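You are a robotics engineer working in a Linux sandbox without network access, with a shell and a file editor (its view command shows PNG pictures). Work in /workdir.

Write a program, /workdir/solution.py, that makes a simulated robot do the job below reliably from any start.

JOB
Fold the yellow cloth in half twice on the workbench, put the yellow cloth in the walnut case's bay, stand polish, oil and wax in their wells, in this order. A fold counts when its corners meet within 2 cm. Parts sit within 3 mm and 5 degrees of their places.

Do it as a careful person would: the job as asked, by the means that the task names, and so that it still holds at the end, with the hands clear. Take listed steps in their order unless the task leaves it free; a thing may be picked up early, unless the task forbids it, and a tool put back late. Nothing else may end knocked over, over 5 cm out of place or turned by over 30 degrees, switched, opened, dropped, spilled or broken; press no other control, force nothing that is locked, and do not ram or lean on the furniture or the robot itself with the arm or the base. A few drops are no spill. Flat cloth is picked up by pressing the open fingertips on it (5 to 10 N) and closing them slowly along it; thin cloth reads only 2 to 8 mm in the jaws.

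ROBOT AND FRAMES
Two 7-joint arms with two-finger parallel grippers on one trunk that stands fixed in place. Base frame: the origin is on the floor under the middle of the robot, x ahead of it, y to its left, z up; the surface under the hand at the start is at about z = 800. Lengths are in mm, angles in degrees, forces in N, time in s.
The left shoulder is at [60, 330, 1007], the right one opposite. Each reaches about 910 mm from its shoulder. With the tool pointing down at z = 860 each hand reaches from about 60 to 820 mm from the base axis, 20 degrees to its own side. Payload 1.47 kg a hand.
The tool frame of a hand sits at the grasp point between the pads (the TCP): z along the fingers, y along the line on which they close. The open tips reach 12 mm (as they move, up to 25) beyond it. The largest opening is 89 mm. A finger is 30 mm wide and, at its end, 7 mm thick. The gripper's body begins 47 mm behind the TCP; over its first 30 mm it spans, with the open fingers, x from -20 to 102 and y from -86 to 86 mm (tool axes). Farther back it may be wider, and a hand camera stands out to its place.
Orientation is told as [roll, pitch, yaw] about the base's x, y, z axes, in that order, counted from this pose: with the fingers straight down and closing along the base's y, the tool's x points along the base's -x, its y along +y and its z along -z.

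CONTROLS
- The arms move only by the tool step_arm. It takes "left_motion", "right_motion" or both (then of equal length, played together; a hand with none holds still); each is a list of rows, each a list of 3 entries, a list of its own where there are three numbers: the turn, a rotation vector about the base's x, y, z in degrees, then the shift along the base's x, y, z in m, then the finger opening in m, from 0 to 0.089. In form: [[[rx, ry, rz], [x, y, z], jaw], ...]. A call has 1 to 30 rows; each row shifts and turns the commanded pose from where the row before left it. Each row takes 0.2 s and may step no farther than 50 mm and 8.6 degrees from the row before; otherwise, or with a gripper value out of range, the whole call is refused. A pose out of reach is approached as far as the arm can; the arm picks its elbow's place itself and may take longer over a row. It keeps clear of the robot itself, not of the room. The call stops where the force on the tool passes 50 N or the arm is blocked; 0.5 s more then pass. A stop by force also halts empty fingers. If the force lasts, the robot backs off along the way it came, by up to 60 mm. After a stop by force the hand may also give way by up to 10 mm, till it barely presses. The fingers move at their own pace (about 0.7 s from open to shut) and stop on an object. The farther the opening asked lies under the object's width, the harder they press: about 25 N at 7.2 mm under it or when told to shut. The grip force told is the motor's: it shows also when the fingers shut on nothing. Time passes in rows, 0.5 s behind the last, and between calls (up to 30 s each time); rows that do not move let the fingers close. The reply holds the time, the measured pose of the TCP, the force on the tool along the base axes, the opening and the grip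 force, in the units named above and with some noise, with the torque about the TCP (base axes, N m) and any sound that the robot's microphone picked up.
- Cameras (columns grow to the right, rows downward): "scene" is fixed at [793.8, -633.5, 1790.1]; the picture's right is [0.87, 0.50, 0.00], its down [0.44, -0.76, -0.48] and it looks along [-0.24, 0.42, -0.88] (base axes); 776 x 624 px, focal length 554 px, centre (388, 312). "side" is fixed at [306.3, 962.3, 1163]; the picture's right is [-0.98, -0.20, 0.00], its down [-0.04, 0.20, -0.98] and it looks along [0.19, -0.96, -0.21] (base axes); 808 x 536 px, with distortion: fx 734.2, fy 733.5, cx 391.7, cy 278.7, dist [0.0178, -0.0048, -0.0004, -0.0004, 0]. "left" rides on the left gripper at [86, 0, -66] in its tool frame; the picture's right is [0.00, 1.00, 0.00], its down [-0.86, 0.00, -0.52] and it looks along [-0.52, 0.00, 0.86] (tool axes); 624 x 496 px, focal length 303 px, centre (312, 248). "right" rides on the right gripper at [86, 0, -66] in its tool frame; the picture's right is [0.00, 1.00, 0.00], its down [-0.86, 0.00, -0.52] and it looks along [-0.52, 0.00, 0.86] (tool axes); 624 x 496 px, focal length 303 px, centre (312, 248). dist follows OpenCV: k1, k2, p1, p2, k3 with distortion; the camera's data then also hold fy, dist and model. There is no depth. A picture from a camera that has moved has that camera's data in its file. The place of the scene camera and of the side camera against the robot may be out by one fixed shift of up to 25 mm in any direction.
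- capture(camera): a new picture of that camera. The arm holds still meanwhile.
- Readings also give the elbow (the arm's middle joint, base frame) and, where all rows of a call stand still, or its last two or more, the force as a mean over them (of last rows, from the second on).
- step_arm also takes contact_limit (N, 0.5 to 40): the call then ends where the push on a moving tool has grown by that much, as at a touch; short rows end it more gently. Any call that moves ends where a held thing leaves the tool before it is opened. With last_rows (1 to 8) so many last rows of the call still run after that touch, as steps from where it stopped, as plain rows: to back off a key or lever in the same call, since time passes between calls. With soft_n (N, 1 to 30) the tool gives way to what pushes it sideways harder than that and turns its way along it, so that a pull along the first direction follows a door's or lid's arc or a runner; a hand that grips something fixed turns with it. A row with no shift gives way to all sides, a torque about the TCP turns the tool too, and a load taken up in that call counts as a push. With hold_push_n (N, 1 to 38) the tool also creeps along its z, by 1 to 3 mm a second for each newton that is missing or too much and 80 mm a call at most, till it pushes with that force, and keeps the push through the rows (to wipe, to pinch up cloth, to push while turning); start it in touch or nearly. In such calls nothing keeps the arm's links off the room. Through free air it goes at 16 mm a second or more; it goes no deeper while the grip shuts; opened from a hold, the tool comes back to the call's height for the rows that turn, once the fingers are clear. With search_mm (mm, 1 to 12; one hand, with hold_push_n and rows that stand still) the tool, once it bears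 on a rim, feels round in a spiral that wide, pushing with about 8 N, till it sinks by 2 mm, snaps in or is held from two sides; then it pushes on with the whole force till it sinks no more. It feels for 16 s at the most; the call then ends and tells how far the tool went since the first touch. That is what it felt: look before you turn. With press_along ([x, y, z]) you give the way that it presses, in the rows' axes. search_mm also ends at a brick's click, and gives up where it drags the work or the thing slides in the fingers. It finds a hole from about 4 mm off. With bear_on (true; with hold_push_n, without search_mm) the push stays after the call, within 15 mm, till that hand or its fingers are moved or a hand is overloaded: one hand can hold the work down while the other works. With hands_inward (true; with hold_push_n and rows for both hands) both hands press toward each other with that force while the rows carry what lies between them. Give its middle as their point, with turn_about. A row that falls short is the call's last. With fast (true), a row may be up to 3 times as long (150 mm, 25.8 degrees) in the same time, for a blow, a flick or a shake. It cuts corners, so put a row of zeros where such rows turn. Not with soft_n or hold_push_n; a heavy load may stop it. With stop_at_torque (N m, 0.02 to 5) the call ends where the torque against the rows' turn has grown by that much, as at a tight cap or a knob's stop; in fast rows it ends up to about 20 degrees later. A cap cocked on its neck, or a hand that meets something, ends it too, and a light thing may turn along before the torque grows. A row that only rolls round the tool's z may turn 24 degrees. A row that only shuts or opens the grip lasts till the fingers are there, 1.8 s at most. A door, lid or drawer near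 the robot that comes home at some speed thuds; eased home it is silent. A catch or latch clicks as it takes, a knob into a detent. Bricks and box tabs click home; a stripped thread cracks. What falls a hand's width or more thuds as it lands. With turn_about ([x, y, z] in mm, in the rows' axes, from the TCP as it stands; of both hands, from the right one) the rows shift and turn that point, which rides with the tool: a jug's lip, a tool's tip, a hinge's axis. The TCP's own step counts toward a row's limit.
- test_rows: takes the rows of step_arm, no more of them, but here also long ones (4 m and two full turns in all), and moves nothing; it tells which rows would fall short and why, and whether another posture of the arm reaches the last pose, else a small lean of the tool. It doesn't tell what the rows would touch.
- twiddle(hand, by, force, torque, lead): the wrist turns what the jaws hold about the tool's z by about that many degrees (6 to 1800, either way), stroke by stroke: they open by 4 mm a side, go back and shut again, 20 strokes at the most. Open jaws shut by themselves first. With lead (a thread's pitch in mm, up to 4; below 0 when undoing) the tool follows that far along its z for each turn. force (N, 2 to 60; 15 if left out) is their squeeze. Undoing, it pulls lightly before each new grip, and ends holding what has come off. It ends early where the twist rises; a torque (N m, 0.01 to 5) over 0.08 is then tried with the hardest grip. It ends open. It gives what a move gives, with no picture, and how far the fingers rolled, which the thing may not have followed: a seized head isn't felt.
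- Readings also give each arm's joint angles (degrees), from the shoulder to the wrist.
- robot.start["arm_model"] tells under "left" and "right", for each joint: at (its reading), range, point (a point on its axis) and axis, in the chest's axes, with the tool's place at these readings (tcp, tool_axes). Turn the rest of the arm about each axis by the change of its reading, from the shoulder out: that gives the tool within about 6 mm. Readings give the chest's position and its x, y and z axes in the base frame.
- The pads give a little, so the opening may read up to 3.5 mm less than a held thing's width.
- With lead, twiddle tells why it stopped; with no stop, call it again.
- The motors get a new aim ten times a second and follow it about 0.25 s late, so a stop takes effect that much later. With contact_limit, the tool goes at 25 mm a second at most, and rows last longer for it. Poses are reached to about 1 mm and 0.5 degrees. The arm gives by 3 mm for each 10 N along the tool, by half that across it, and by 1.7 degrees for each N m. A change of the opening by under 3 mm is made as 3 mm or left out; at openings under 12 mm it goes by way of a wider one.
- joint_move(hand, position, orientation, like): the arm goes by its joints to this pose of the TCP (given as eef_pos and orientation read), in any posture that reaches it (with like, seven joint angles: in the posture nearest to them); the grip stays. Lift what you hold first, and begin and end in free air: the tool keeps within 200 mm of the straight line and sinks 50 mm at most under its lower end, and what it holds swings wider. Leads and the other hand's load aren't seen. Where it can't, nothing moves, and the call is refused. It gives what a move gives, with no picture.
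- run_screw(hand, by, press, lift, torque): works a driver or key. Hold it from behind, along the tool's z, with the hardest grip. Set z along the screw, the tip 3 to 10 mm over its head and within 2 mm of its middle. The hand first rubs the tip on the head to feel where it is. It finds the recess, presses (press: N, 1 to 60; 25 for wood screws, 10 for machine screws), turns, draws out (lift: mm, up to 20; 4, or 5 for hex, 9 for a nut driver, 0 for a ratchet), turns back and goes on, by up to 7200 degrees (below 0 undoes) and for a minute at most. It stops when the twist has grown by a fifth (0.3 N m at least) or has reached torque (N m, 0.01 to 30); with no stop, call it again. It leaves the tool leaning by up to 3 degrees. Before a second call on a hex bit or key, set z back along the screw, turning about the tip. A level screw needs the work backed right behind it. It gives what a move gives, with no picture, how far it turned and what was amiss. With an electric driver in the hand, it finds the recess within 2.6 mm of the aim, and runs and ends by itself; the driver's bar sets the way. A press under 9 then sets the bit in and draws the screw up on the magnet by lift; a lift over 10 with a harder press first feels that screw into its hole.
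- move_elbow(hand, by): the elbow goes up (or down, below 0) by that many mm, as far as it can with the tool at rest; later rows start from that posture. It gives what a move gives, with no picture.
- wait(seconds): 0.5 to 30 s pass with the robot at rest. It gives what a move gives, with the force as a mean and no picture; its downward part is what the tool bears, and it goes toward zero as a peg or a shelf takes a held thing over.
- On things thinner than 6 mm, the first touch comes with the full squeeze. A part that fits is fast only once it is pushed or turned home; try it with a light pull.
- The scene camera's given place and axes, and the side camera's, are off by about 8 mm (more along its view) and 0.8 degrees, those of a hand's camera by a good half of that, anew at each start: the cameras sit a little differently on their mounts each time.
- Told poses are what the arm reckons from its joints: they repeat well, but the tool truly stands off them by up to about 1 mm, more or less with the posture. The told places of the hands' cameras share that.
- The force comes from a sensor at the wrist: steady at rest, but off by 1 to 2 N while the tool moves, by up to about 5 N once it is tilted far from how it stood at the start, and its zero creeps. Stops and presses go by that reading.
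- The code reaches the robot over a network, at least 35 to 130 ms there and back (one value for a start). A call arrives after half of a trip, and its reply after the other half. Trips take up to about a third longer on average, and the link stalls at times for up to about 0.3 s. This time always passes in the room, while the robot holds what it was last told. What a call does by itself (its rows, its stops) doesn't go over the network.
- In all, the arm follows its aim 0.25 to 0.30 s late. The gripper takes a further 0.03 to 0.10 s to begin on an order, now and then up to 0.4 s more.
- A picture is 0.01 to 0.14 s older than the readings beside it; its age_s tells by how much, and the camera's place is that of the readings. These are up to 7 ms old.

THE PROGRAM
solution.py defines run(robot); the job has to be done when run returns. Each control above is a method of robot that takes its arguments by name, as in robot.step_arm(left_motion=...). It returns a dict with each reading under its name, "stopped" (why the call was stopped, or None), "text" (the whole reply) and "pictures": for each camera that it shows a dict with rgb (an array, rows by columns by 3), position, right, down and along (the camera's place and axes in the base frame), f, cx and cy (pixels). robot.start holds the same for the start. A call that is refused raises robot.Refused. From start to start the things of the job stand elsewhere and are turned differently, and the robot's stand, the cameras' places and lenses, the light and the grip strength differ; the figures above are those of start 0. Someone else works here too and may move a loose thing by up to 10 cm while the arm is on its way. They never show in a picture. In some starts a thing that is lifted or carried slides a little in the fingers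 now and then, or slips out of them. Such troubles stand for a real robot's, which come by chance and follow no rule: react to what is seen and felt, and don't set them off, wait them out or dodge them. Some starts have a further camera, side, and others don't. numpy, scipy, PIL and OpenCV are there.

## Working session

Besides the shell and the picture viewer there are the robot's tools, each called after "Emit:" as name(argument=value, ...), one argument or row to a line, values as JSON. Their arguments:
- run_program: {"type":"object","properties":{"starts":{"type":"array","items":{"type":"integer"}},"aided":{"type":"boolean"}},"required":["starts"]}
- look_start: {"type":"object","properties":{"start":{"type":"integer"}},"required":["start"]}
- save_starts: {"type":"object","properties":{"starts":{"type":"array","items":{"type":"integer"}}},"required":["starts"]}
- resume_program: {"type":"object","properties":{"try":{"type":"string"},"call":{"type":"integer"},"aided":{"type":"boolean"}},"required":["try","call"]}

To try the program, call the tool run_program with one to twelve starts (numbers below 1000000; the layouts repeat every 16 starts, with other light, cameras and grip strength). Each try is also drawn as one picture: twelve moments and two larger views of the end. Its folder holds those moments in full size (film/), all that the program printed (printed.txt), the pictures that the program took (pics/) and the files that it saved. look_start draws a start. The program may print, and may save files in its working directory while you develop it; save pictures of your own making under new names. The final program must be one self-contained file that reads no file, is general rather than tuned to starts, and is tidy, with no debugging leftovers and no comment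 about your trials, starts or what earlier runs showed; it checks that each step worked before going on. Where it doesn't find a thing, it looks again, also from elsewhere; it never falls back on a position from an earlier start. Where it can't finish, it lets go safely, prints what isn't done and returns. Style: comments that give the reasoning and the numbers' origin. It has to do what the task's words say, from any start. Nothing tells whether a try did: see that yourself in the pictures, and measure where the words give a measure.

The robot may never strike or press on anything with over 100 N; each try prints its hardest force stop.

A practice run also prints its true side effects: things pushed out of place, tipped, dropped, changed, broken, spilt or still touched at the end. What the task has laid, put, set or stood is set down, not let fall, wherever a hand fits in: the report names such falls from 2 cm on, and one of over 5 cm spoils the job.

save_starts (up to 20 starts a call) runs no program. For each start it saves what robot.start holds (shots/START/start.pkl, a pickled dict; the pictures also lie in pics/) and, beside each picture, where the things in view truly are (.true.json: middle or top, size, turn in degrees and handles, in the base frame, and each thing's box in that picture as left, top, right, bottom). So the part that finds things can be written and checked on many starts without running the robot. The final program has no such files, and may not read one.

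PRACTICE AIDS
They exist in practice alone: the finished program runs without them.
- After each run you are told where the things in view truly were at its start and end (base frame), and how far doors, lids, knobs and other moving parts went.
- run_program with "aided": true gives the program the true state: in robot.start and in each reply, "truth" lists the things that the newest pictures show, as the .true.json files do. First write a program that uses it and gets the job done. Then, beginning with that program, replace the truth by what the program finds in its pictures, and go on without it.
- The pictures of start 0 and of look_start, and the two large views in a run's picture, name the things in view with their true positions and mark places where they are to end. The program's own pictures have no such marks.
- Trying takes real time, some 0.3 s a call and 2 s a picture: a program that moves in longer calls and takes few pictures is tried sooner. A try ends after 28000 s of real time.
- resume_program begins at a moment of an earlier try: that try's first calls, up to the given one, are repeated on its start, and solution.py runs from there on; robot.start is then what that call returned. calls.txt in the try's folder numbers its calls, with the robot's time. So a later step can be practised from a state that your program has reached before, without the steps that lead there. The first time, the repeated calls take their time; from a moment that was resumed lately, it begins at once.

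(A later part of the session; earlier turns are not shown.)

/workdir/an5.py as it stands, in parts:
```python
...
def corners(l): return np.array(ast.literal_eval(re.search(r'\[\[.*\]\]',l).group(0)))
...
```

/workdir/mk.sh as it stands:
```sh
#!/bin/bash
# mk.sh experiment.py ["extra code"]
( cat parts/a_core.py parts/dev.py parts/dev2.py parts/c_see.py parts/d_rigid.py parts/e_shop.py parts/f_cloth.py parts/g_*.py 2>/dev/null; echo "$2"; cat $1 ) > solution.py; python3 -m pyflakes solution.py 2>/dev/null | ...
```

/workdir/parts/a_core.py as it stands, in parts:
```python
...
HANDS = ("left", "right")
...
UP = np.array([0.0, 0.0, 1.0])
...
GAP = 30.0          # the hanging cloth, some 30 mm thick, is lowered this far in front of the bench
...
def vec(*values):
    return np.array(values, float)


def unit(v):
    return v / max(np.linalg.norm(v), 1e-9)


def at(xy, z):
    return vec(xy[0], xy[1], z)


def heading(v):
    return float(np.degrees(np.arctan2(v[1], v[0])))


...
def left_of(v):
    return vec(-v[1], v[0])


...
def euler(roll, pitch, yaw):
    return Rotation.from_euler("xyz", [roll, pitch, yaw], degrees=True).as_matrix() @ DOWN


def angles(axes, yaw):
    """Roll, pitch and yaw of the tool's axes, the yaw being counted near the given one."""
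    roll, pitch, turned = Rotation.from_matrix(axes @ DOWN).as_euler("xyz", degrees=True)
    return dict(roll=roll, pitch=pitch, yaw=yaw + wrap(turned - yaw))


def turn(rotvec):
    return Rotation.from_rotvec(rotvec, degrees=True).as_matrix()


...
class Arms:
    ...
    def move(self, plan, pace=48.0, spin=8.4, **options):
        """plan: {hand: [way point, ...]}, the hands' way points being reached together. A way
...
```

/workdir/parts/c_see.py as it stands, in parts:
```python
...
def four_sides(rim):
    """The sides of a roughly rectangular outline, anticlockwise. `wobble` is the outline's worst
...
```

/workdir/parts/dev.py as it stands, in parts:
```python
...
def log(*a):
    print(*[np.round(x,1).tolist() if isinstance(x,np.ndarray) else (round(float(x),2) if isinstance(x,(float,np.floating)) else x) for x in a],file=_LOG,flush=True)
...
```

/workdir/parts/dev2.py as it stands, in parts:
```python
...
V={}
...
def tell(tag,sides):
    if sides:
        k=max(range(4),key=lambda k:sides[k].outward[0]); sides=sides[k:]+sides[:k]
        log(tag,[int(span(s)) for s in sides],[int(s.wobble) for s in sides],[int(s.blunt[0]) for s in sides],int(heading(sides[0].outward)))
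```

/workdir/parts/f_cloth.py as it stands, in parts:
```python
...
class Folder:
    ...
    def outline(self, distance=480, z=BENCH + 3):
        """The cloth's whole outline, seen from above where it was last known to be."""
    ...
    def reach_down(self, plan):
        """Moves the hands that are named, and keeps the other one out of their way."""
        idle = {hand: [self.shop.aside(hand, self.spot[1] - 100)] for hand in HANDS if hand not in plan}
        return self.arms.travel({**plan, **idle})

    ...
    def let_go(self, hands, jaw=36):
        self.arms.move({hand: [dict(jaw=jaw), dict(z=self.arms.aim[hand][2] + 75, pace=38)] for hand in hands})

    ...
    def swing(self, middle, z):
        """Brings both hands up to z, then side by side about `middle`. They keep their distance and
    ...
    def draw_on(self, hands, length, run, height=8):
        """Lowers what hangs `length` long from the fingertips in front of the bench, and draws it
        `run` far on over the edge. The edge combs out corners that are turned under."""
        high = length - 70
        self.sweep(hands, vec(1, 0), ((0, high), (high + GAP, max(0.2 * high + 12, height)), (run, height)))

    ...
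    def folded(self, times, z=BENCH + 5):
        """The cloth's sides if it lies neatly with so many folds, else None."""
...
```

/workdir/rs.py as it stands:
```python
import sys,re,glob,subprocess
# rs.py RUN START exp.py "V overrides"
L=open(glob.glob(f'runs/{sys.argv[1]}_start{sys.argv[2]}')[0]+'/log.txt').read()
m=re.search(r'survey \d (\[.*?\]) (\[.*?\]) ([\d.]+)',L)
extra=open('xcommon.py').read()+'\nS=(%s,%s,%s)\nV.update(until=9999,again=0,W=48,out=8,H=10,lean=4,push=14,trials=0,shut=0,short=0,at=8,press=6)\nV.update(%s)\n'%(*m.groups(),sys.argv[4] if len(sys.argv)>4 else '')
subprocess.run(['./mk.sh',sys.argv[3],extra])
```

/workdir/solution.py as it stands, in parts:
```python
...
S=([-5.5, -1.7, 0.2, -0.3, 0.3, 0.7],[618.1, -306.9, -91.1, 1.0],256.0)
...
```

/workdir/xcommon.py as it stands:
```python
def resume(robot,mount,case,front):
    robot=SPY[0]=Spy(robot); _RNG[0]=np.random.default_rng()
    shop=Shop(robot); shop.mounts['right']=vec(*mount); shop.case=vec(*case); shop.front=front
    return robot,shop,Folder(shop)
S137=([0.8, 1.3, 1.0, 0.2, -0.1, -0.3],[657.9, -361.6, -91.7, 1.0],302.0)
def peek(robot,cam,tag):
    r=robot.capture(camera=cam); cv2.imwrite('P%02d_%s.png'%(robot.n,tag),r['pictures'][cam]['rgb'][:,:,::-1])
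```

```bash
cd /workdir && cat parts/c_see.py parts/d_rigid.py parts/e_shop.py
```

```text
def mask_of(condition, close=0, clean=0):
    mask = condition.astype(np.uint8)
    for size, operation in ((close, cv2.MORPH_CLOSE), (clean, cv2.MORPH_OPEN)):
        if size:
            mask = cv2.morphologyEx(mask, operation, cv2.getStructuringElement(cv2.MORPH_ELLIPSE, (size, size)))
    return mask


def outlines(grid, mask):
    """The outlines of a mask's patches in the base frame, largest first."""
    found = cv2.findContours(mask, cv2.RETR_EXTERNAL, cv2.CHAIN_APPROX_NONE)[0]
    return [grid.places(c[:, 0]) for c in sorted(found, key=cv2.contourArea, reverse=True)]


def area(outline):
    return cv2.contourArea(outline.astype(np.float32))


def rectangle(outline):
    """Middle, direction of the long side, length and width of the tightest rectangle."""
    middle, (length, width), angle = cv2.minAreaRect(outline.astype(np.float32))
    if length < width:
        length, width, angle = width, length, angle + 90
    return vec(*middle), direction(angle), length, width


def log_colours(view):
    return np.log(cv2.GaussianBlur(view.rgb.astype(np.float32), (0, 0), 0.8) + 4)


def woody(view):
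    """Pixels of bare bench or cardboard: bright, and far redder than blue, unlike the floor."""
    red, _, blue = np.moveaxis(log_colours(view), 2, 0)
    return (red - blue > 0.38) & (red > np.percentile(red, 75) - 0.75)


def front_edge(view):
    """The x of the bench's front edge in a view from above that looks back at the robot."""
    grid = Grid((330, view.origin[1]), (260, 110), 2.0)
    wood = grid.draw(view, BENCH, woody(view).astype(np.float32)).mean(1)
    return float(grid.top[0] - grid.step * np.argmax(np.cumsum(wood - 0.4)))


def yellowness(view):
    """By this index the cloth lies about 0.7 above wood and 0.5 above cardboard, whatever the
    brightness; taking off the wood's value removes the camera's colour cast. Green things score
    high too, but are far less red than wood, while the cloth is just as red."""
    red, green, blue = np.moveaxis(log_colours(view), 2, 0)
    yellow, wood = 3 * green - 2 * red - blue, woody(view)
    if not wood.any():
        return np.zeros_like(yellow)
    plausible = (green > np.log(30)) & (red - green > np.median((red - green)[wood]) - 0.17)
    return np.where(plausible, yellow - np.percentile(yellow[wood], 30), 0).astype(np.float32)


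def cloth_outline(view, centre, z, front):
    """The outline of the yellow cloth near `centre`, as far as it lies behind the bench's front
    edge, and whether all of it is in view."""
    grid = Grid(centre, 420)
    yellow = (grid.draw(view, z, yellowness(view)) > 0.39) & (grid.all_places()[..., 0] > front)
    found = outlines(grid, mask_of(yellow, close=7, clean=3))
    if not found or area(found[0]) < 5000:
        return None, False
    cells = grid.cells(found[0]).round().astype(int)
    seen = grid.draw(view, z, view.clear())[cells[:, 1], cells[:, 0]]
    return found[0], bool(seen.all() and 0 < cells.min() and cells.max() < grid.shape[0] - 1)


def evenly(outline):
    """The outline anticlockwise, smoothed, with a point at each millimetre."""
    if cv2.contourArea(outline.astype(np.float32), oriented=True) < 0:
        outline = outline[::-1]
    smooth = gaussian_filter1d(outline, 1.5, axis=0, mode="wrap")
    closed = np.vstack([smooth, smooth[:1]])
    run = np.r_[0, np.cumsum(np.linalg.norm(np.diff(closed, axis=0), axis=1))]
    return np.stack([np.interp(np.arange(int(run[-1])), run, closed[:, k]) for k in (0, 1)], 1)


def line_through(points):
    """A point and the direction (from first to last) of the best line, and its worst miss."""
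    dx, dy, x, y = cv2.fitLine(points.astype(np.float32), cv2.DIST_L1, 0, 0.01, 0.01).ravel()
    along = vec(dx, dy) * (1 if (points[-1] - points[0]) @ vec(dx, dy) > 0 else -1)
    return vec(x, y), along, float(np.abs((points - vec(x, y)) @ left_of(along)).max())


def crossing(a, b):
    turned = a[1] @ left_of(b[1])
    return a[0] + a[1] * ((b[0] - a[0]) @ left_of(b[1])) / (turned if abs(turned) > 1e-3 else 1e-3)


Tip = namedtuple("Tip", "index place inward angle square")


def tips(rim):
    """Where an even outline juts out. `square` (0 to 1) tells how much a tip looks like one of
    the cloth's own corners: a sharp right angle between two straight hems."""
    count = len(rim)
    before, after = np.roll(rim, 24, 0) - rim, np.roll(rim, -24, 0) - rim
    opening = np.degrees(np.arctan2(after[:, 0] * before[:, 1] - after[:, 1] * before[:, 0],
                                    np.sum(after * before, 1))) % 360
    found = []
    for i in np.flatnonzero((opening == minimum_filter1d(opening, 45, mode="wrap")) & (opening < 145)):
        arms = [line_through(rim[(i + sign * np.arange(6, 42)) % count]) for sign in (1, -1)]
        angle = np.degrees(np.arccos(np.clip(arms[0][1] @ arms[1][1], -1, 1)))
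        blunt = np.linalg.norm(crossing(*arms) - rim[i])
        square = np.exp(-((angle - 90) / 16) ** 2 - (max(arms[0][2], arms[1][2]) / 4.5) ** 2
                        - (max(blunt - 2.5, 0) / 5) ** 2)
        found.append(Tip(i, rim[i], unit(unit(before[i]) + unit(after[i])), angle, square))
    return found


def bulge(rim, a, b):
    """How far the outline strays from the chord on its way from tip a to tip b."""
    stretch_of_rim = rim[(a.index + np.arange((b.index - a.index) % len(rim) + 1)) % len(rim)]
    return float(np.abs((stretch_of_rim - a.place) @ left_of(unit(b.place - a.place))).max())


Side = namedtuple("Side", "start end outward wobble blunt")


def four_sides(rim):
    """The sides of a roughly rectangular outline, anticlockwise. `wobble` is the outline's worst
    miss of a side's middle part; `blunt` is how far it stays off the corners at both ends."""
    middle, along, length, width = rectangle(rim)
    lines = []
    for k in range(4):
        outward = direction(heading(along) + 90 * k)
        depth, span = ((length, width), (width, length))[k % 2]
        ahead, aside = (rim - middle) @ outward, (rim - middle) @ left_of(outward)
        chosen = np.flatnonzero((ahead > depth / 4) & (np.abs(aside) < 0.36 * span))
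        if len(chosen) < 10:
            return None
        lines.append(line_through(rim[chosen[np.argsort(aside[chosen])]]))
    corners = [crossing(lines[k - 1], lines[k]) for k in range(4)]
    blunt = [np.linalg.norm(rim - corner, axis=1).min() for corner in corners]
    return [Side(corners[k], corners[(k + 1) % 4], -left_of(lines[k][1]), lines[k][2],
                 (blunt[k], blunt[(k + 1) % 4])) for k in range(4)]


def circle(diameter, middle=(0.0, 0.0)):
    """An edge model: rows of x, y and the normal that points from dark to bright."""
    normals = direction(np.linspace(0, 360, int(1.5 * diameter), endpoint=False)).T
    return np.c_[middle + normals * diameter / 2, normals]


def box(size, middle=(0.0, 0.0)):
    sides = []
    for normal in (vec(1, 0), vec(0, 1), vec(-1, 0), vec(0, -1)):
        half = abs(left_of(normal) @ size) / 2 - 10       # short of the rounded corners
        points = middle + normal * size / 2 + np.outer(np.arange(-half, half, 3.0), left_of(normal))
        sides.append(np.c_[points, np.tile(normal, (len(points), 1))])
    return np.vstack(sides)


def placed(model, pose):
    """An edge model, or a bare point, at the pose x, y, angle, scale."""
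    spin = np.array([direction(pose[2]), direction(pose[2] + 90)])
    if np.ndim(model) == 1:
        return pose[3] * np.asarray(model) @ spin + pose[:2]
    return np.c_[pose[3] * model[:, :2] @ spin + pose[:2], model[:, 2:] @ spin]


def levelled(image):
    return (image / np.percentile(np.abs(image), 75)).astype(np.float32)


def search(view, image, z, model, near, reach, step, angles, scales):
    """The pose within reach of `near` at which the image's edges agree best with the model's."""
    half = int(max(scales) * np.linalg.norm(model[:, :2], axis=1).max() / step) + 2
    grid = Grid(near, reach + half * step, step)
    drawn = cv2.GaussianBlur(grid.draw(view, z, levelled(image)), (0, 0), 1.0)
    slope = -np.dstack(np.gradient(drawn))                # the grid's rows and columns run against x and y
    slope *= (grid.draw(view, z, view.clear()) / (np.linalg.norm(slope, axis=2) + 0.03))[..., None]
    best = []
    for angle, scale in itertools.product(angles, scales):
        turned = placed(model, vec(0, 0, angle, scale))
        kernel = np.zeros((2 * half + 1, 2 * half + 1, 2), np.float32)
        np.add.at(kernel, tuple((half - turned[:, :2] / step).round().astype(int).T), turned[:, 2:])
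        _, score, _, cell = cv2.minMaxLoc(cv2.matchTemplate(slope, kernel, cv2.TM_CCORR))
        best.append((score, *grid.places(np.add(cell, half)), angle, scale))
    return vec(*max(best)[1:])


Fit = namedtuple("Fit", "pose share model pixels")


def fit_edges(view, image, z, model, near, reach, step=1.0, angles=(0.0,), scales=(1.0,)):
    """Finds a model in the plane z and draws it onto the steepest rises within 3 mm. The fit
    holds the share of the model in view that then lies on an edge, those rows, and their pixels."""
    pose = search(view, image, z, model, near, reach, step, angles, scales)
    image, offsets, clear = levelled(image), np.linspace(-3, 3, 61), view.clear()
    for _ in range(3):
        edge = placed(model, pose)
        points = edge[:, None, :2] + edge[:, None, 2:] * offsets[:, None]
        pixels = view.pixels(np.dstack([points, np.full(points.shape[:2], z)])).astype(np.float32)
        rise = gaussian_filter1d(cv2.remap(image, pixels, None, cv2.INTER_CUBIC), 6, 1, order=1)
        steepest = (np.arange(len(edge)), rise.argmax(1))
        seen = cv2.remap(clear, pixels, None, cv2.INTER_NEAREST).all(1)
        found = seen & (rise.max(1) > 0.0012)

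        def misses(new, start=pose):
            return np.r_[found * np.sum((points[steepest] - placed(model, new)[:, :2]) * edge[:, 2:], 1),
                         (new - start) * vec(0.1, 0.1, 0.3, 10 if len(scales) > 1 else 1e4)]

        pose = least_squares(misses, pose, loss="cauchy", f_scale=0.5, x_scale=vec(1, 1, 1, 0.01)).x
    found &= np.abs(misses(pose)[:-4]) < 1.0
    return Fit(pose, found.sum() / max(seen.sum(), len(model) / 4), model[found], pixels[steepest][found])


def fit_case(view, near, reach, angles, scales=(1.0,)):
    """The case's outer rim, bay and wells are all darker inside. Red less blue tells walnut from
    cardboard in shadow too; red alone gives the sharper edges."""
    rim = box(CASE)
    inner = np.vstack([box(BAY, BAY_MIDDLE)] + [circle(part.well, part.seat) for part in PARTS])
    warmth = view.rgb @ vec(1, 0, -1)
    pose = search(view, warmth, CASE_TOP, np.vstack([rim, inner]), near, reach, 2.0, angles, scales)
    # Where the camera sees an outer wall, the wall's foot and not its rim stands out.
    edge = placed(rim, pose)
    model = np.vstack([rim[np.sum((view.origin[:2] - edge[:, :2]) * edge[:, 2:], 1) < 10], inner])
    pose = search(view, warmth, CASE_TOP, model, pose, 14, 1.0, pose[2] + np.arange(-2, 3), scales)
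    return fit_edges(view, view.rgb[..., 0], CASE_TOP, model, pose, 2, 1.0, pose[2:3], scales)


def calibrate(views, fits):
    """Shift and turn of a hand camera on its mount (camera axes) with which all its views show
    the case in one place and at its true size; also that place."""
    # The mount is off by about 5 mm (more along the view) and half a degree.
    spread = vec(5, 5, 10, 0.5, 0.5, 0.5)

    def misses(guess):
        gaps = []
        for view, fit in zip(views, fits):
            edge = placed(fit.model, vec(*guess[6:], 1))
            seen = View(view.picture, guess[:6]).on_plane(fit.pixels, CASE_TOP)
            gaps.append(np.sum((seen - edge[:, :2]) * edge[:, 2:], 1))
        return np.r_[np.concatenate(gaps) / 0.5, 3 * guess[:6] / spread]

    best = least_squares(misses, np.r_[np.zeros(6), fits[-1].pose[:3]], loss="soft_l1", x_scale="jac").x
    return best[:6], vec(*best[6:], 1)


class Unfinished(Exception):
    """A step could not be done; the message tells which."""


def eye(hand, target, distance, yaw=180.0):
    """The way point from which a hand's camera looks at `target` from as nearly straight above
    as the arm reaches. The part of its picture that the fingers leave free is centred 17 degrees
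    off the tool's axis."""
    out = unit((target - SHOULDER[hand])[:2])
    for tilt in range(0, 61, 3):
        axes = turn(vec(out[1], -out[0], 0) * tilt) @ euler(0, 17, yaw)
        p = target - axes @ (CAMERA + distance * vec(-np.sin(np.radians(17)), 0, np.cos(np.radians(17))))
        if stretch(hand, p, axes) < 625:
            break
    return dict(angles(axes, yaw), p=p, jaw=OPEN)


class Shop:
    """The arms, the hand cameras, and what they have found out about the bench and the case."""

    def __init__(self, robot):
        self.robot, self.arms = robot, Arms(robot)
        self.mounts = {hand: np.zeros(6) for hand in HANDS}
        self.case = self.front = None

    def view(self, hand):
        return View(self.robot.capture(camera=hand)["pictures"][hand], self.mounts[hand])

    def aside(self, hand, y):
        """A way point that keeps a hand out of the other one's way while that works at y."""
        y = max(y + 330, 200) if hand == "left" else np.clip(y - 450, -450, -200)
        return dict(p=vec(330, y, 1080), roll=0, pitch=0, yaw=self.arms.yaw_for(hand, (330, y), 0, 1))

    def look(self, hand, target, distance, yaw=180.0):
        other = HANDS[hand == "left"]
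        plan = {hand: [eye(hand, target, distance, yaw)], other: [self.aside(other, target[1])]}
        self.arms.travel(plan)
        return self.view(hand)

    def overview(self):
        """A view of the whole case and the parts beside it. It also brings the case's place up to
        date: the case is loose, and may creep or be moved."""
        for distance in (350, 440, 440):
            view = self.look("right", at(placed((70, 0), self.case), CASE_TOP), distance)
            fit = fit_case(view, self.case, 120, self.case[2] + np.arange(-24, 25, 2))
            log('  case', fit.share, fit.pose)  #D
            moved = np.linalg.norm(fit.pose[:2] - self.case[:2])
            if fit.share > 0.55:
                self.case = vec(*fit.pose[:3], 1)
                if moved < 30:
                    break
        return view

    def survey(self):
        """Finds the case, calibrates the right camera on it, and finds the bench's front edge."""
        # The right hand first comes in toward the trunk, clear of the machines on the bench.
        x, y, z = self.arms.position("right")
        self.arms.travel({"right": [dict(p=vec(min(x, 330), y, max(z, 1080)))]})
        # Until it is calibrated, the camera may see the case up to 4 % too large or too small.
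        scales = (0.96, 1.0, 1.04)
        for y in (-220, -380, 0, 200):
            view = self.look("right", vec(560, y, CASE_TOP), 430)
            fit = fit_case(view, (600, y), 230, np.arange(-120, -59, 3), scales)
            if fit.share > 0.5:
                break
        else:
            raise Unfinished("the walnut case was not found")
        # Other yaws tell the mount's offsets from the case's place, other heights its tilt, and
        # other standpoints its roll.
        views, fits, pose = [view], [fit], fit.pose
        for spot, distance, yaw in (((-30, -50), 300, 90), ((-30, 50), 300, 270), ((60, 0), 260, 180)):
            view = self.look("right", at(placed(spot, pose), CASE_TOP), distance, yaw)
            fit = fit_case(view, pose, 110, pose[2] + np.arange(-6, 7, 2), scales)
            if fit.share > 0.7 and np.linalg.norm(fit.pose[:2] - pose[:2]) < 20:
                views.append(view)
                fits.append(fit)
        self.mounts["right"], self.case = calibrate(views, fits)
        self.front = front_edge(View(views[0].picture, self.mounts["right"]))
        log('survey', len(views), self.mounts['right'], self.case, self.front, [round(f.share, 2) for f in fits])  #D
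```

```bash
cd /workdir && cat parts/g_parts.py; tail -n 30 runs/034_start171/log.txt | cut -c1-220
```

```text
def likeness(view, colour):
    """How well each pixel matches a colour, given as the logarithms of red, red over green and
    red over blue, each less the wood's: this takes out the light and the camera's colour cast."""
    red, green, blue = np.moveaxis(log_colours(view), 2, 0)
    own = np.dstack([red, red - green, red - blue])
    own -= np.median(own[woody(view)], 0)
    return np.exp(-np.sum(((own - colour) / (0.8, 0.25, 0.45)) ** 2, 2)).astype(np.float32)


def fit_cap(view, part, foot, near, reach):
    """The bottles' black caps are darker than all round them. The tin's bare lid mirrors the
    room: it is bluer than the cardboard, or darker."""
    red, _, blue = np.moveaxis(view.rgb.astype(float), 2, 0)
    images = (-blue, red - blue) if part.name == "wax" else (view.rgb[..., :2].max(2),)
    return max((fit_edges(view, image, foot + part.height, circle(part.cap), near, reach, 0.5,
                          scales=(0.94, 1.0, 1.06)) for image in images), key=lambda fit: fit.share)


def on_case(places, case, size=CASE, middle=(0.0, 0.0)):
    """Which places lie within a rectangle of the case's own frame."""
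    own = (places - case[:2]) @ np.array([direction(case[2]), direction(case[2] + 90)]).T
    return np.all(np.abs(own - middle) < size / 2, -1)


def find_part(view, part, foot, near, reach, case):
    """Where a part stands: the patch of its colour that has a cap of the right size on top."""
    grid = Grid(near, reach, 2.0)
    score = grid.draw(view, foot + part.shoulder, likeness(view, part.colour) * view.clear())
    score = cv2.GaussianBlur(score, (0, 0), part.width / 3 / grid.step)
    score *= on_case(grid.all_places(), case, CASE + 30) == (foot > CARDBOARD)
    for _ in range(4):
        _, best, _, cell = cv2.minMaxLoc(score)
        if best < 0.04:
            break
        fit = fit_cap(view, part, foot, grid.places(cell), 14)
        log('  find', part.name, best, fit.share, fit.pose)  #D
        if fit.share > 0.65:
            return fit.pose[:2]
        cv2.circle(score, cell, int(25 / grid.step), 0, -1)
    return None


class Stower:
    """Stands the bottles and the tin in their wells, with the right hand."""

    def __init__(self, shop):
        self.shop, self.arms = shop, shop.arms
        self.others = {}        # where the other parts stand, and how high they reach

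    def go(self, *points):
        return self.arms.travel({"right": list(points)})

    def foot(self, place):
        """The height of what a part at this place stands on."""
        case = self.shop.case
        if on_case(place, case, BAY, BAY_MIDDLE) or any(np.linalg.norm(place - placed(part.seat, case)) < 4
                                                        for part in PARTS):
            return CASE_FLOOR
        return CASE_TOP if on_case(place, case) else CARDBOARD

    def find(self, view, part, foot, near, reach):
        return find_part(view, part, foot, near, reach, self.shop.case)

    def locate(self, part, view):
        """Finds the part in the overview, or from further standpoints, and then from right above."""
        for spot in (None, (200, 0), (150, -130), (150, 110), (-40, 0)):
            target = placed(spot or (130, 0), self.shop.case)
            if spot:
                view = self.shop.look("right", at(target, CASE_TOP), 380)
            seen = {other: self.find(view, other, CARDBOARD, target, 190) for other in PARTS[PARTS.index(part):]}
            self.others.update({other: (place, self.foot(place) + other.height)
                                for other, place in seen.items() if place is not None})
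            place = seen[part] if seen[part] is not None else self.find(view, part, CASE_TOP, target, 190)
            if place is not None:
                # From straight above, the cap's side is hidden and its height does not matter.
                foot = self.foot(place)
                place = self.find(self.shop.look("right", at(place, foot + part.height), 210), part, foot, place, 40)
            if place is not None:
                self.others.pop(part, None)
                return place
        raise Unfinished(f"the {part.name} was not found")

    def roomy_yaw(self, part, place, z):
        """The yaw nearest to 180 at which the fingers and the gripper's body stay 8 mm off the
        other parts and, where they reach that low, off the case."""
        rim = placed(box(CASE), self.shop.case)[:, :2]
        things = [(rim, CASE_TOP)] + [(circle(other.width, spot)[:, :2], top)
                                      for other, (spot, top) in self.others.items()]
        # Each: its middle along the tool's x, its half sizes, and how far it reaches below the TCP.
        shapes = ((0, (15, part.width / 2 + 20), TIP), (41, (61, 86), -47))

        def room(yaw):
            axes = np.array([direction(yaw + 180), direction(yaw + 90)]).T
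            return min([8] + [np.max(np.abs((points - place) @ axes - (middle, 0)) - half, 1).min()
                              for points, top in things for middle, half, below in shapes if top > z - below])

        return max((180, 210, 150, 240, 120, 270, 90), key=room)

    def holds(self, part):
        return abs(self.arms.width("right") - part.width + 1.5) < 4

    def pick(self, part, place):
        """Takes the part from above. Tells whether it is in the jaws."""
        arms, foot = self.arms, self.foot(place)
        z = foot + part.grip
        over = dict(roll=0, pitch=0, yaw=self.roomy_yaw(part, place, z), jaw=part.width + 22)
        if not self.go(dict(over, p=at(place, 990)), dict(z=foot + part.height + TIP + 8, pace=30)):
            return False
        # A last look from close by: someone may have moved it while the hand was on its way.
        fit = fit_cap(self.shop.view("right"), part, foot, place, 8)
        log('  close', fit.share, fit.pose, place)  #D
        if fit.share < 0.5:
            return False
        if np.linalg.norm(fit.pose[:2] - place) > 3:
            place = fit.pose[:2]
            self.go(dict(p=at(place, arms.aim["right"][2])))
        if arms.move({"right": [dict(z=z, pace=5)]}, contact_limit=4):
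            return False
        arms.move({"right": [dict(jaw=part.width - 9), dict(rows=2)]})
        return self.holds(part)

    def insert(self, part, feel):
        """Carries the part low over the case and sets it down in its well by touch. With `feel`
        it feels round for the well if it meets the rim."""
        arms, well = self.arms, placed(part.seat, self.shop.case)
        rim, floor = CASE_TOP + part.grip, CASE_FLOOR + part.grip
        # From above its well the part would hide it, so the last look is taken from 65 mm aside.
        beside = well + direction(self.shop.case[2]) * 65
        self.go(dict(z=rim + 8, pace=20), dict(p=at(beside, rim + 8), yaw=180, pace=25), dict(rows=2))
        view = self.shop.view("right")
        fit = fit_edges(view, view.rgb[..., 0], CASE_TOP, circle(part.well), well, 5, 0.5)
        log('  well', fit.share, fit.pose[:2] - well)  #D
        if fit.share < 0.7:
            return False
        self.go(dict(p=at((well + fit.pose[:2]) / 2, rim + 8), pace=25), dict(rows=1))
        if not self.holds(part):
            return False
        arms.move({"right": [dict(z=floor - 6, pace=3)]}, contact_limit=4)
        if feel and arms.position("right")[2] > floor + 8:
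            arms.move({"right": [dict(rows=4)]}, hold_push_n=6, search_mm=6)
        return arms.position("right")[2] < floor + 8

    def put_back(self, part, place):
        self.go(dict(z=CASE_TOP + part.grip + 12, pace=20), dict(p=at(place, CASE_TOP + part.grip + 12), pace=25))
        self.arms.move({"right": [dict(z=BENCH + part.grip - 4, pace=4)]}, contact_limit=4)

    def release(self, part):
        self.arms.move({"right": [dict(jaw=part.width + 14), dict(rows=1)]})
        self.go(dict(z=self.arms.aim["right"][2] + part.height - part.grip + TIP + 10, pace=25), dict(z=990))

    def seated(self, part, view):
        """Whether the part's cap is seen over its well. The well leaves it 1.3 mm of play."""
        well = placed(part.seat, self.shop.case)
        place = self.find(view, part, CASE_FLOOR, well, 30)
        log('  seated', part.name, place is not None and place - well)  #D
        return place is not None and np.linalg.norm(place - well) < 5

    def stand_all(self):
        view = self.shop.overview()
        for part in PARTS:
            log('PART', part.name)  #D
            for attempt in range(7):
                place = self.locate(part, view)
                picked = self.pick(part, place)
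                inserted = picked and self.insert(part, feel=attempt > 0)
                if picked and not inserted and self.holds(part):
                    self.put_back(part, place)
                self.release(part)
                view = self.shop.overview()
                if inserted and self.seated(part, view):
                    break
            else:
                raise Unfinished(f"the {part.name} does not stand in its well")
            self.others[part] = (placed(part.seat, self.shop.case), CASE_FLOOR + part.height)
#293 t=592.0(2s) r[563.9, -315.4, 989.6] [0, 0, 180] F[-0.2, -0.1, 0.1] w62.0 g0| 
#294 t=593.3(1s) l[330.6, 199.7, 1080.0] [0, 0, -177] F[-0.6, -0.2, -0.4] w30.4 g0| r[563.8, -286.1, 1093.8] [0, 17, 180] F[0.1, -0.2, 0.1] w88.5 g0| 
#295 cap right [[562, -133, 814], [578, -130, 825], [582, -135, 827], [560, -131, 812]] 0.26 829.0
  case 0.63 [628.3, -221.1, -91.5, 1.0]
  find wax 0.8 1.0 [565.4, -312.9, 0.0, 1.0]
  seated wax [0.0, 5.9]
  find wax 0.61 0.36 [517.8, -175.4, -0.0, 0.9]
  find wax 0.59 0.39 [497.1, -198.3, 0.0, 0.9]
  find wax 0.56 0.36 [490.2, -162.1, -0.0, 1.0]
  find wax 0.55 0.39 [517.7, -203.3, 0.0, 0.9]
  find wax 0.74 1.0 [569.0, -311.1, -0.0, 0.9]
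#296 t=595.7(3s) l[330.5, 199.7, 1080.0] [0, 0, -177] F[-0.8, -0.2, -0.1] w30.4 g0| r[506.2, -310.8, 990.3] [0, 17, -180] F[-0.4, -0.3, 0.6] w88.5 g0| 
#297 cap right [[562, -133, 814], [578, -130, 825], [582, -135, 827], [560, -131, 812]] 0.26 829.0
  find wax 0.73 1.0 [564.2, -314.3, -0.0, 0.9]
#298 t=598.0(3s) r[564.5, -314.2, 901.9] [0, 0, -180] F[-0.1, -0.6, 0.3] w70.6 g0| 
#299 cap right [[562, -133, 814], [578, -130, 825], [582, -135, 827], [560, -131, 812]] 0.26 829.0
  close 0.44 [577.3, -320.0, -0.0, 1.0] [564.2, -314.3]
#300 t=599.5(1s) r[564.3, -314.0, 901.9] [0, 0, -180] F[-0.2, -0.1, 0.3] w62.4 g0| 
#301 t=601.0(1s) r[564.3, -314.8, 990.2] [0, 0, -180] F[0.1, -0.5, -0.1] w62.4 g0| 
#302 t=602.5(1s) l[330.5, 199.6, 1079.9] [0, 0, -177] F[-0.8, -0.3, -0.3] w30.4 g0| r[564.4, -291.4, 1094.4] [0, 17, -180] F[-0.2, -0.2, 0.3] w88.9 g0| 
#303 cap right [[562, -133, 814], [578, -130, 825], [582, -135, 827], [560, -131, 812]] 0.26 829.0
  case 0.66 [627.8, -222.6, -91.7, 1.0]
unfinished Traceback (most recent call last):
  File "solution.py", line 1364, in run
    Stower(shop).stand_all(); log('DONE')
    ~~~~~~~~~~~~~~~~~~~~~~^^
  File "solution.py", line 1355, in stand_all
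    raise Unfinished(f"the {part.name} does not stand in its well")
<run_path>.Unfinished: the wax does not stand in its well
```

```bash
cd /workdir && grep -n "case \|seated\|PART\|  well" runs/034_start171/log.txt | cut -c1-120 | head -40; ls runs | tail -8; grep -n "^{" runs/039*/log.txt | head -2
cat > x7.py <<'E'
def run(robot):
    robot,shop,f=resume(robot,*S); arms=f.arms
    f.place=vec(S[2]+100,20); log(V)
    sides=four_sides(f.outline(400,805)); tell('seen1',sides)
    near,far=(max(sides,key=lambda s:k*s.outward[0]) for k in (-1,1))
    C,O=(near.start+near.end)/2,(far.start+far.end)/2; u=unit(O-C); yaw=180+heading(u)
    B=robot.corners(); plan={}
    for hand,lean,spot in (('left',V['lc'],C+u*V['inset']),('right',-V['lo'],O-u*5)):
        axes=turn(at(-left_of(u)*lean,0))@euler(0,0,yaw)
        corner=23*axes[:,2]+15*axes[:,0]*np.sign(-lean)*np.sign(axes[:2,0]@u)
        p=at(spot,802)-corner
        plan[hand]=[dict(angles(axes,yaw),p=p+UP*60,jaw=44),dict(p=p-axes[:,2]*8,pace=25)]
    log('TRY',f.reach_down(plan))
    arms.move({h:[dict(rows=7)] for h in HANDS},hold_push_n=V['push'])
    arms.move({h:[dict(jaw=0,rows=2)] for h in HANDS},hold_push_n=V['push'])
    arms.move({h:[dict(z=880,pace=15)] for h in HANDS}); peek(robot,'left','up')
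    A=robot.corners(); moved=np.abs(A[:,1]-B[:,1]); log('moved',moved)
    f.swing(vec(shop.front-GAP,0),985); peek(robot,'scene','hang')
    f.draw_on(HANDS,130,GAP+195,12); f.let_go(HANDS); f.place=vec(shop.front+130,0); f.folded(2)
E
python3 rs.py 030 151 x7.py "lc=25,lo=15,inset=0,push=10"
```

```text
241:  case 0.91 [627.7, -217.3, -91.8, 1.0]
270:  case 0.9 [627.7, -216.6, -91.7, 1.0]
278:  case 0.9 [627.7, -217.1, -91.7, 1.0]
279:PART polish
293:  well 1.0 [-0.5, 0.5]
300:  case 0.82 [627.7, -216.6, -91.6, 1.0]
302:  seated polish [-1.5, 1.0]
303:PART oil
316:  well 1.0 [-0.6, -0.4]
323:  case 0.79 [627.6, -216.3, -91.6, 1.0]
325:  seated oil [0.4, 0.2]
326:PART wax
341:  case 0.81 [628.4, -216.7, -91.6, 1.0]
353:  well 1.0 [-1.6, -0.7]
360:  case 0.63 [627.8, -222.1, -91.6, 1.0]
362:  seated wax [0.6, 5.9]
378:  case 0.64 [628.5, -223.5, -91.5, 1.0]
394:  case 0.64 [627.5, -223.1, -91.6, 1.0]
410:  case 0.73 [628.6, -215.6, -91.5, 1.0]
426:  well 1.0 [-1.7, -1.6]
434:  case 0.63 [628.3, -221.1, -91.5, 1.0]
436:  seated wax [0.0, 5.9]
452:  case 0.66 [627.8, -222.6, -91.7, 1.0]
034_start169
034_start170
034_start171
035_start151
036_start151
037_start151
038_start151
039_start151
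1:{'until': 9999, 'again': 0, 'W': 48, 'out': 8, 'H': 10, 'lean': 4, 'push': 14, 'trials': 0, 'shut': 0, 'short': 0, 'at': 8, 'press': 6, 'lc': 25, 'lo': 15, 'list': [(0, 10, 0), (0, 25, 0), (-6, 10, 12)]}
```

Emit:
resume_program(
  try="030_start151",
  call=75,
  aided=true,
)

```text
start 151: the program ran to its end; ended at 212 s after 13 calls; force stops 0; side effects: none; picture: runs/040_start151/film.png
truly, at the start (base frame, mm): yellow cloth middle [602.0, 224.0, 819.0], its own corners [[644.0, 247.0, 801.0], [580.0, 339.0, 801.0], [634.0, 304.0, 816.0], [589.0, 79.0, 804.0]], 26% lying open; workbench top [510.0, -80.0, 802.0], turned -90.0 degrees; walnut case's bay top [617.0, -268.0, 812.0], turned -91.0 degrees; walnut case middle [617.0, -308.0, 818.0], turned -91.0 degrees; guitar polish bottle middle [687.0, -504.0, 854.0], turned -87.0 degrees; fretboard oil bottle middle [612.0, -503.0, 846.0], turned -84.0 degrees; fret wax tin middle [537.0, -502.0, 822.0], turned -91.0 degrees; black neck bolt middle [794.0, 30.0, 840.0], turned -99.0 degrees; left bench drawer middle [472.0, 150.0, 678.0], slid to 0.0 (shut 0.0, open 340.0); mahogany trial block middle [794.0, 30.0, 818.0], turned -99.0 degrees; cardboard sheet middle [679.0, -229.0, 802.0], turned -90.0 degrees
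truly, at the end (base frame, mm): yellow cloth middle [380.0, -20.0, 804.0], its own corners [[269.0, -24.0, 802.0], [268.0, -25.0, 801.0], [335.0, 76.0, 801.0], [325.0, 66.0, 801.0]], 31% lying open; workbench top [510.0, -80.0, 802.0], turned -90.0 degrees; walnut case's bay top [617.0, -268.0, 812.0], turned -91.0 degrees; walnut case middle [617.0, -308.0, 818.0], turned -91.0 degrees; guitar polish bottle middle [687.0, -504.0, 854.0], turned -87.0 degrees; fretboard oil bottle middle [612.0, -503.0, 846.0], turned -84.0 degrees; fret wax tin middle [537.0, -502.0, 822.0], turned -91.0 degrees; vise jaw middle [258.0, 530.0, 858.0], slid to 80.0 (shut 0.0, open 90.0); vise handle middle [171.0, 530.0, 840.0], turned to 7200.0 degrees (shut 0.0, open 8100.0)
truly, parts that move: left bench drawer slides from 0 (shut) to 340 (open) mm: 0 at the start, 0 to 0 on the way, 0 at the end; vise jaw slides from 0 (shut) to 90 (open) mm: 80 at the start, 80 to 80 on the way, 80 at the end; vise handle turns from 0 (shut) to 8100 (open) degrees: 7200 at the start, 7200 to 7200 on the way, 7200 at the end
```

```bash
cd /workdir && cut -c1-230 runs/040_start151/log.txt; ls runs/040_start151 runs/040_start151/film; cat mont.py | head -30
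```

```text
{'until': 9999, 'again': 0, 'W': 48, 'out': 8, 'H': 10, 'lean': 4, 'push': 10, 'trials': 0, 'shut': 0, 'short': 0, 'at': 8, 'press': 6, 'lc': 25, 'lo': 15, 'inset': 0}
#1 t=183.2(1s) l[330.3, 349.5, 1079.6] [0, 0, -90] F[0.4, -0.4, 0.1] w36.0 g0| r[294.3, 19.5, 1116.5] [0, 17, -180] F[-0.2, 0.1, -0.2] w88.4 g0| 
#2 cap right [[319, -146, 801], [325, 151, 801], [322, 146, 803], [320, -145, 802]] 0.51 810.0
  dist 21:6 30:1
seen1 [292, 146, 291, 144] [3, 0, 2, 0] [1, 1, 5, 6] -1
#3 t=187.3(5s) l[319.6, 3.0, 836.8] [0, 25, 178] F[0.0, -0.5, 1.2] w45.2 g0| r[454.2, -0.8, 835.0] [0, -15, 178] F[-0.5, 0.2, -0.2] w43.9 g0| 
TRY True
#4 t=189.4(10s) l[325.2, 0.9, 828.8] [0, 25, 178] F[-0.9, 1.0, 10.3] w43.9 g2| r[452.7, -0.5, 827.0] [0, -15, 178] F[-1.5, -1.2, 10.6] w44.9 g3| 
#5 t=195.8(32s) l[325.8, 0.9, 829.9] [0, 25, 178] F[-1.2, 1.4, 12.2] w2.4 g12| r[453.1, 0.4, 828.3] [0, -15, 178] F[-0.3, -1.6, 10.0] w3.7 g8| 
#6 t=198.1(15s) l[323.9, 2.7, 882.1] [0, 25, 178] F[0.0, -0.5, 0.8] w2.0 g11| r[450.9, -0.7, 878.7] [0, -15, 178] F[-0.6, 0.1, -0.2] w3.1 g6| 
#7 cap left [[326, -117, 801], [315, 112, 801], [304, 97, 801], [321, -104, 801]] 0.39 872.0
moved [29.0, 39.0, 49.0, 41.0]
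#8 t=202.0(32s) l[226.6, 63.7, 984.9] [0, 25, 90] F[0.8, -1.5, 0.5] w2.0 g11| r[225.5, -64.2, 984.8] [0, -15, 90] F[-0.2, 0.2, -0.4] w3.1 g6| 
#9 cap scene [[234, -38, 772], [280, -37, 801], [225, 65, 830], [215, 66, 830]] 0.12 973.0
#10 t=206.6(39s) l[450.9, 63.8, 837.5] [0, 25, 90] F[0.3, -1.3, 0.8] w2.0 g11| r[451.0, -63.9, 837.2] [0, -15, 90] F[-0.5, 0.2, 1.1] w3.1 g6| 
#11 t=208.4(11s) l[450.2, 63.8, 912.4] [0, 25, 90] F[0.6, -1.5, 0.4] w36.0 g0| r[450.8, -64.2, 911.9] [0, -15, 90] F[-0.7, 0.0, -0.1] w36.4 g0| 
#12 t=212.3(6s) l[330.0, 329.6, 1080.6] [0, 0, 90] F[0.4, -0.1, -0.2] w36.0 g0| r[322.5, -0.4, 1036.8] [0, 17, 180] F[-0.3, 0.2, 0.0] w88.7 g0| 
#13 cap right [[269, -24, 802], [268, -25, 801], [335, 76, 801], [325, 66, 801]] 0.31 832.0
  dist 10:1 30:106 31:107 32:14
seen2 [143, 174, 178, 176] [43, 38, 26, 40] [0, 8, 28, 31] -6
REJECT
runs/040_start151:
L00.png
L01.png
P07_up.png
P09_hang.png
calls.txt
film
film.png
log.txt
pics
printed.txt
solution.py

runs/040_start151/film:
00_182s.png
01_182s.png
02_196s.png
03_196s.png
04_196s.png
05_196s.png
06_202s.png
07_202s.png
08_202s.png
09_202s.png
10_212s.png
11_212s.png
import sys,cv2,numpy as np
def mont(ims,cols,out,scale=1.0,labels=None):
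    h=max(i.shape[0] for i in ims); w=max(i.shape[1] for i in ims)
    rows=(len(ims)+cols-1)//cols
    M=np.zeros((rows*h,cols*w,3),np.uint8)
    for k,i in enumerate(ims):
        if i.ndim==2: i=cv2.cvtColor(i,cv2.COLOR_GRAY2BGR)
        i=i.copy()
        if labels: cv2.putText(i,str(labels[k]),(5,22),0,0.7,(255,255,255),2)
        M[k//cols*h:k//cols*h+i.shape[0],k%cols*w:k%cols*w+i.shape[1]]=i
    if scale!=1: M=cv2.resize(M,None,fx=scale,fy=scale,interpolation=cv2.INTER_AREA if scale<1 else cv2.INTER_CUBIC)
    cv2.imwrite(out,M)
if __name__=='__main__':
    out=sys.argv[1]; cols=int(sys.argv[2]); sc=float(sys.argv[3]); fs=sys.argv[4:]
    mont([cv2.imread(f) for f in fs],cols,out,sc,[f.split('/')[-1][:-4] for f in fs])
```

```bash
cd /workdir && R=runs/040_start151; python3 mont.py v/a.png 3 0.7 $R/L00.png $R/P07_up.png $R/P09_hang.png $R/film/06_202s.png $R/L01.png $R/film/10_212s.png
```

```text
(no output)
```

View /workdir/v/a.png

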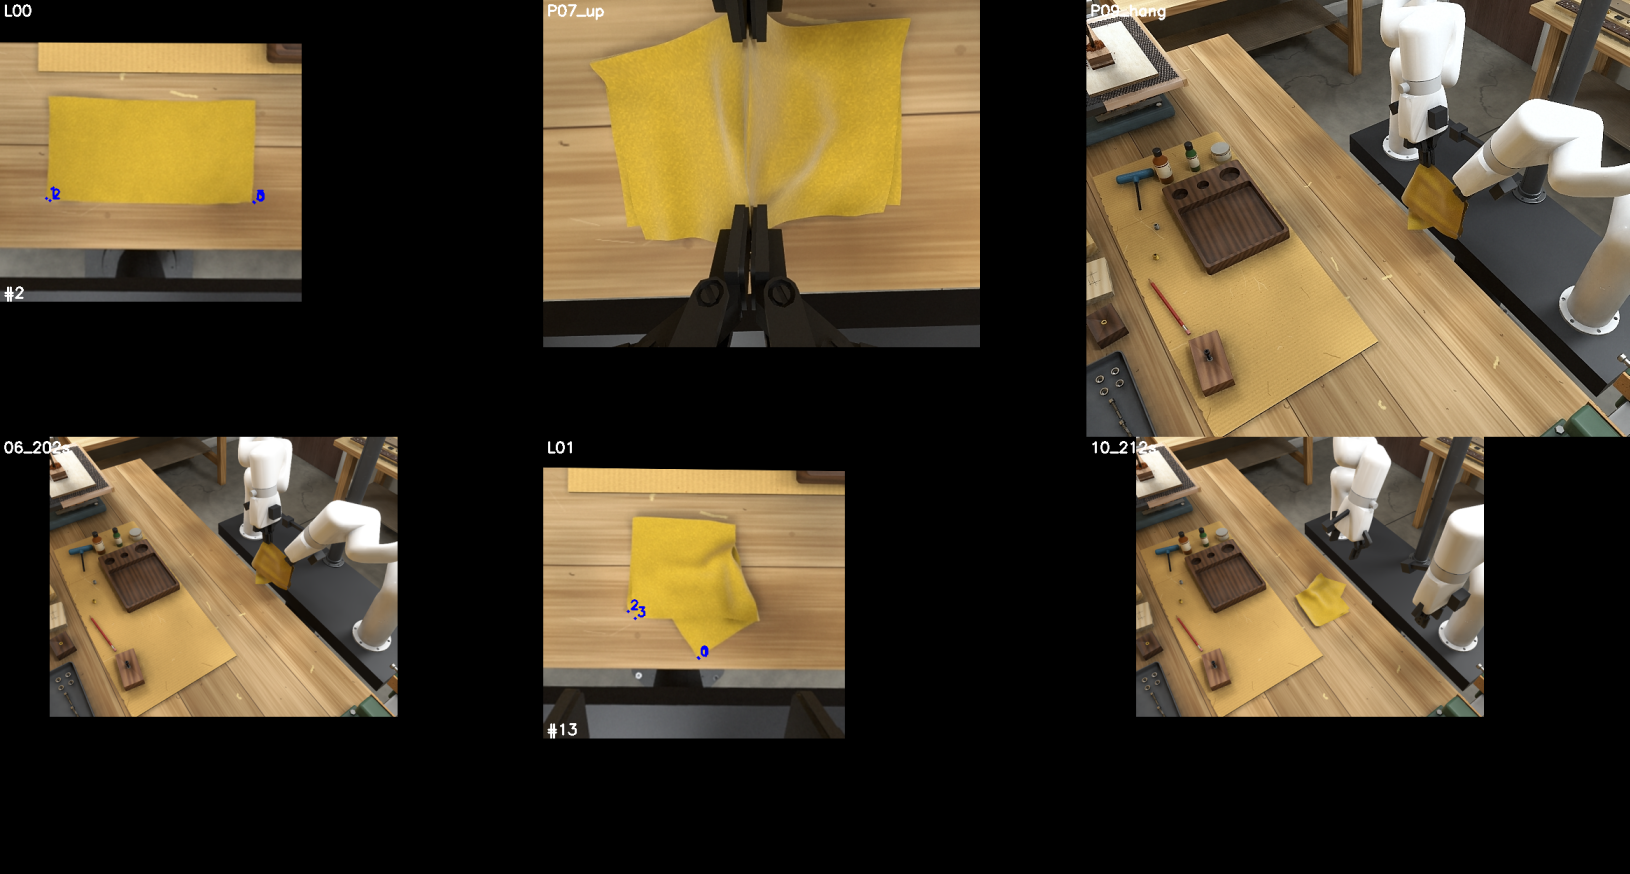

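```bash
cd /workdir && python3 rs.py 030 151 x7.py "lc=25,lo=15,inset=0,push=25"
```

```text
(no output)
```

Emit:
resume_program(
  try="030_start151",
  call=75,
  aided=true,
)

```text
start 151: the program ran to its end; ended at 213 s after 13 calls; force stops 0; side effects: none; picture: runs/041_start151/film.png
truly, at the start (base frame, mm): yellow cloth middle [602.0, 224.0, 819.0], its own corners [[644.0, 247.0, 801.0], [580.0, 339.0, 801.0], [634.0, 304.0, 816.0], [589.0, 79.0, 804.0]], 26% lying open; workbench top [510.0, -80.0, 802.0], turned -90.0 degrees; walnut case's bay top [617.0, -268.0, 812.0], turned -91.0 degrees; walnut case middle [617.0, -308.0, 818.0], turned -91.0 degrees; guitar polish bottle middle [687.0, -504.0, 854.0], turned -87.0 degrees; fretboard oil bottle middle [612.0, -503.0, 846.0], turned -84.0 degrees; fret wax tin middle [537.0, -502.0, 822.0], turned -91.0 degrees; black neck bolt middle [794.0, 30.0, 840.0], turned -99.0 degrees; left bench drawer middle [472.0, 150.0, 678.0], slid to 0.0 (shut 0.0, open 340.0); mahogany trial block middle [794.0, 30.0, 818.0], turned -99.0 degrees; cardboard sheet middle [679.0, -229.0, 802.0], turned -90.0 degrees
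truly, at the end (base frame, mm): yellow cloth middle [393.0, -2.0, 803.0], its own corners [[320.0, 65.0, 801.0], [319.0, 60.0, 801.0], [335.0, 70.0, 801.0], [322.0, 65.0, 802.0]], 26% lying open; workbench top [510.0, -80.0, 802.0], turned -90.0 degrees; walnut case's bay top [617.0, -268.0, 812.0], turned -91.0 degrees; walnut case middle [617.0, -308.0, 818.0], turned -91.0 degrees; guitar polish bottle middle [687.0, -504.0, 854.0], turned -87.0 degrees; fretboard oil bottle middle [612.0, -503.0, 846.0], turned -84.0 degrees; fret wax tin middle [537.0, -502.0, 822.0], turned -91.0 degrees; vise jaw middle [258.0, 530.0, 858.0], slid to 80.0 (shut 0.0, open 90.0); vise handle middle [171.0, 530.0, 840.0], turned to 7200.0 degrees (shut 0.0, open 8100.0)
truly, parts that move: left bench drawer slides from 0 (shut) to 340 (open) mm: 0 at the start, 0 to 0 on the way, 0 at the end; vise jaw slides from 0 (shut) to 90 (open) mm: 80 at the start, 80 to 80 on the way, 80 at the end; vise handle turns from 0 (shut) to 8100 (open) degrees: 7200 at the start, 7200 to 7200 on the way, 7200 at the end
```

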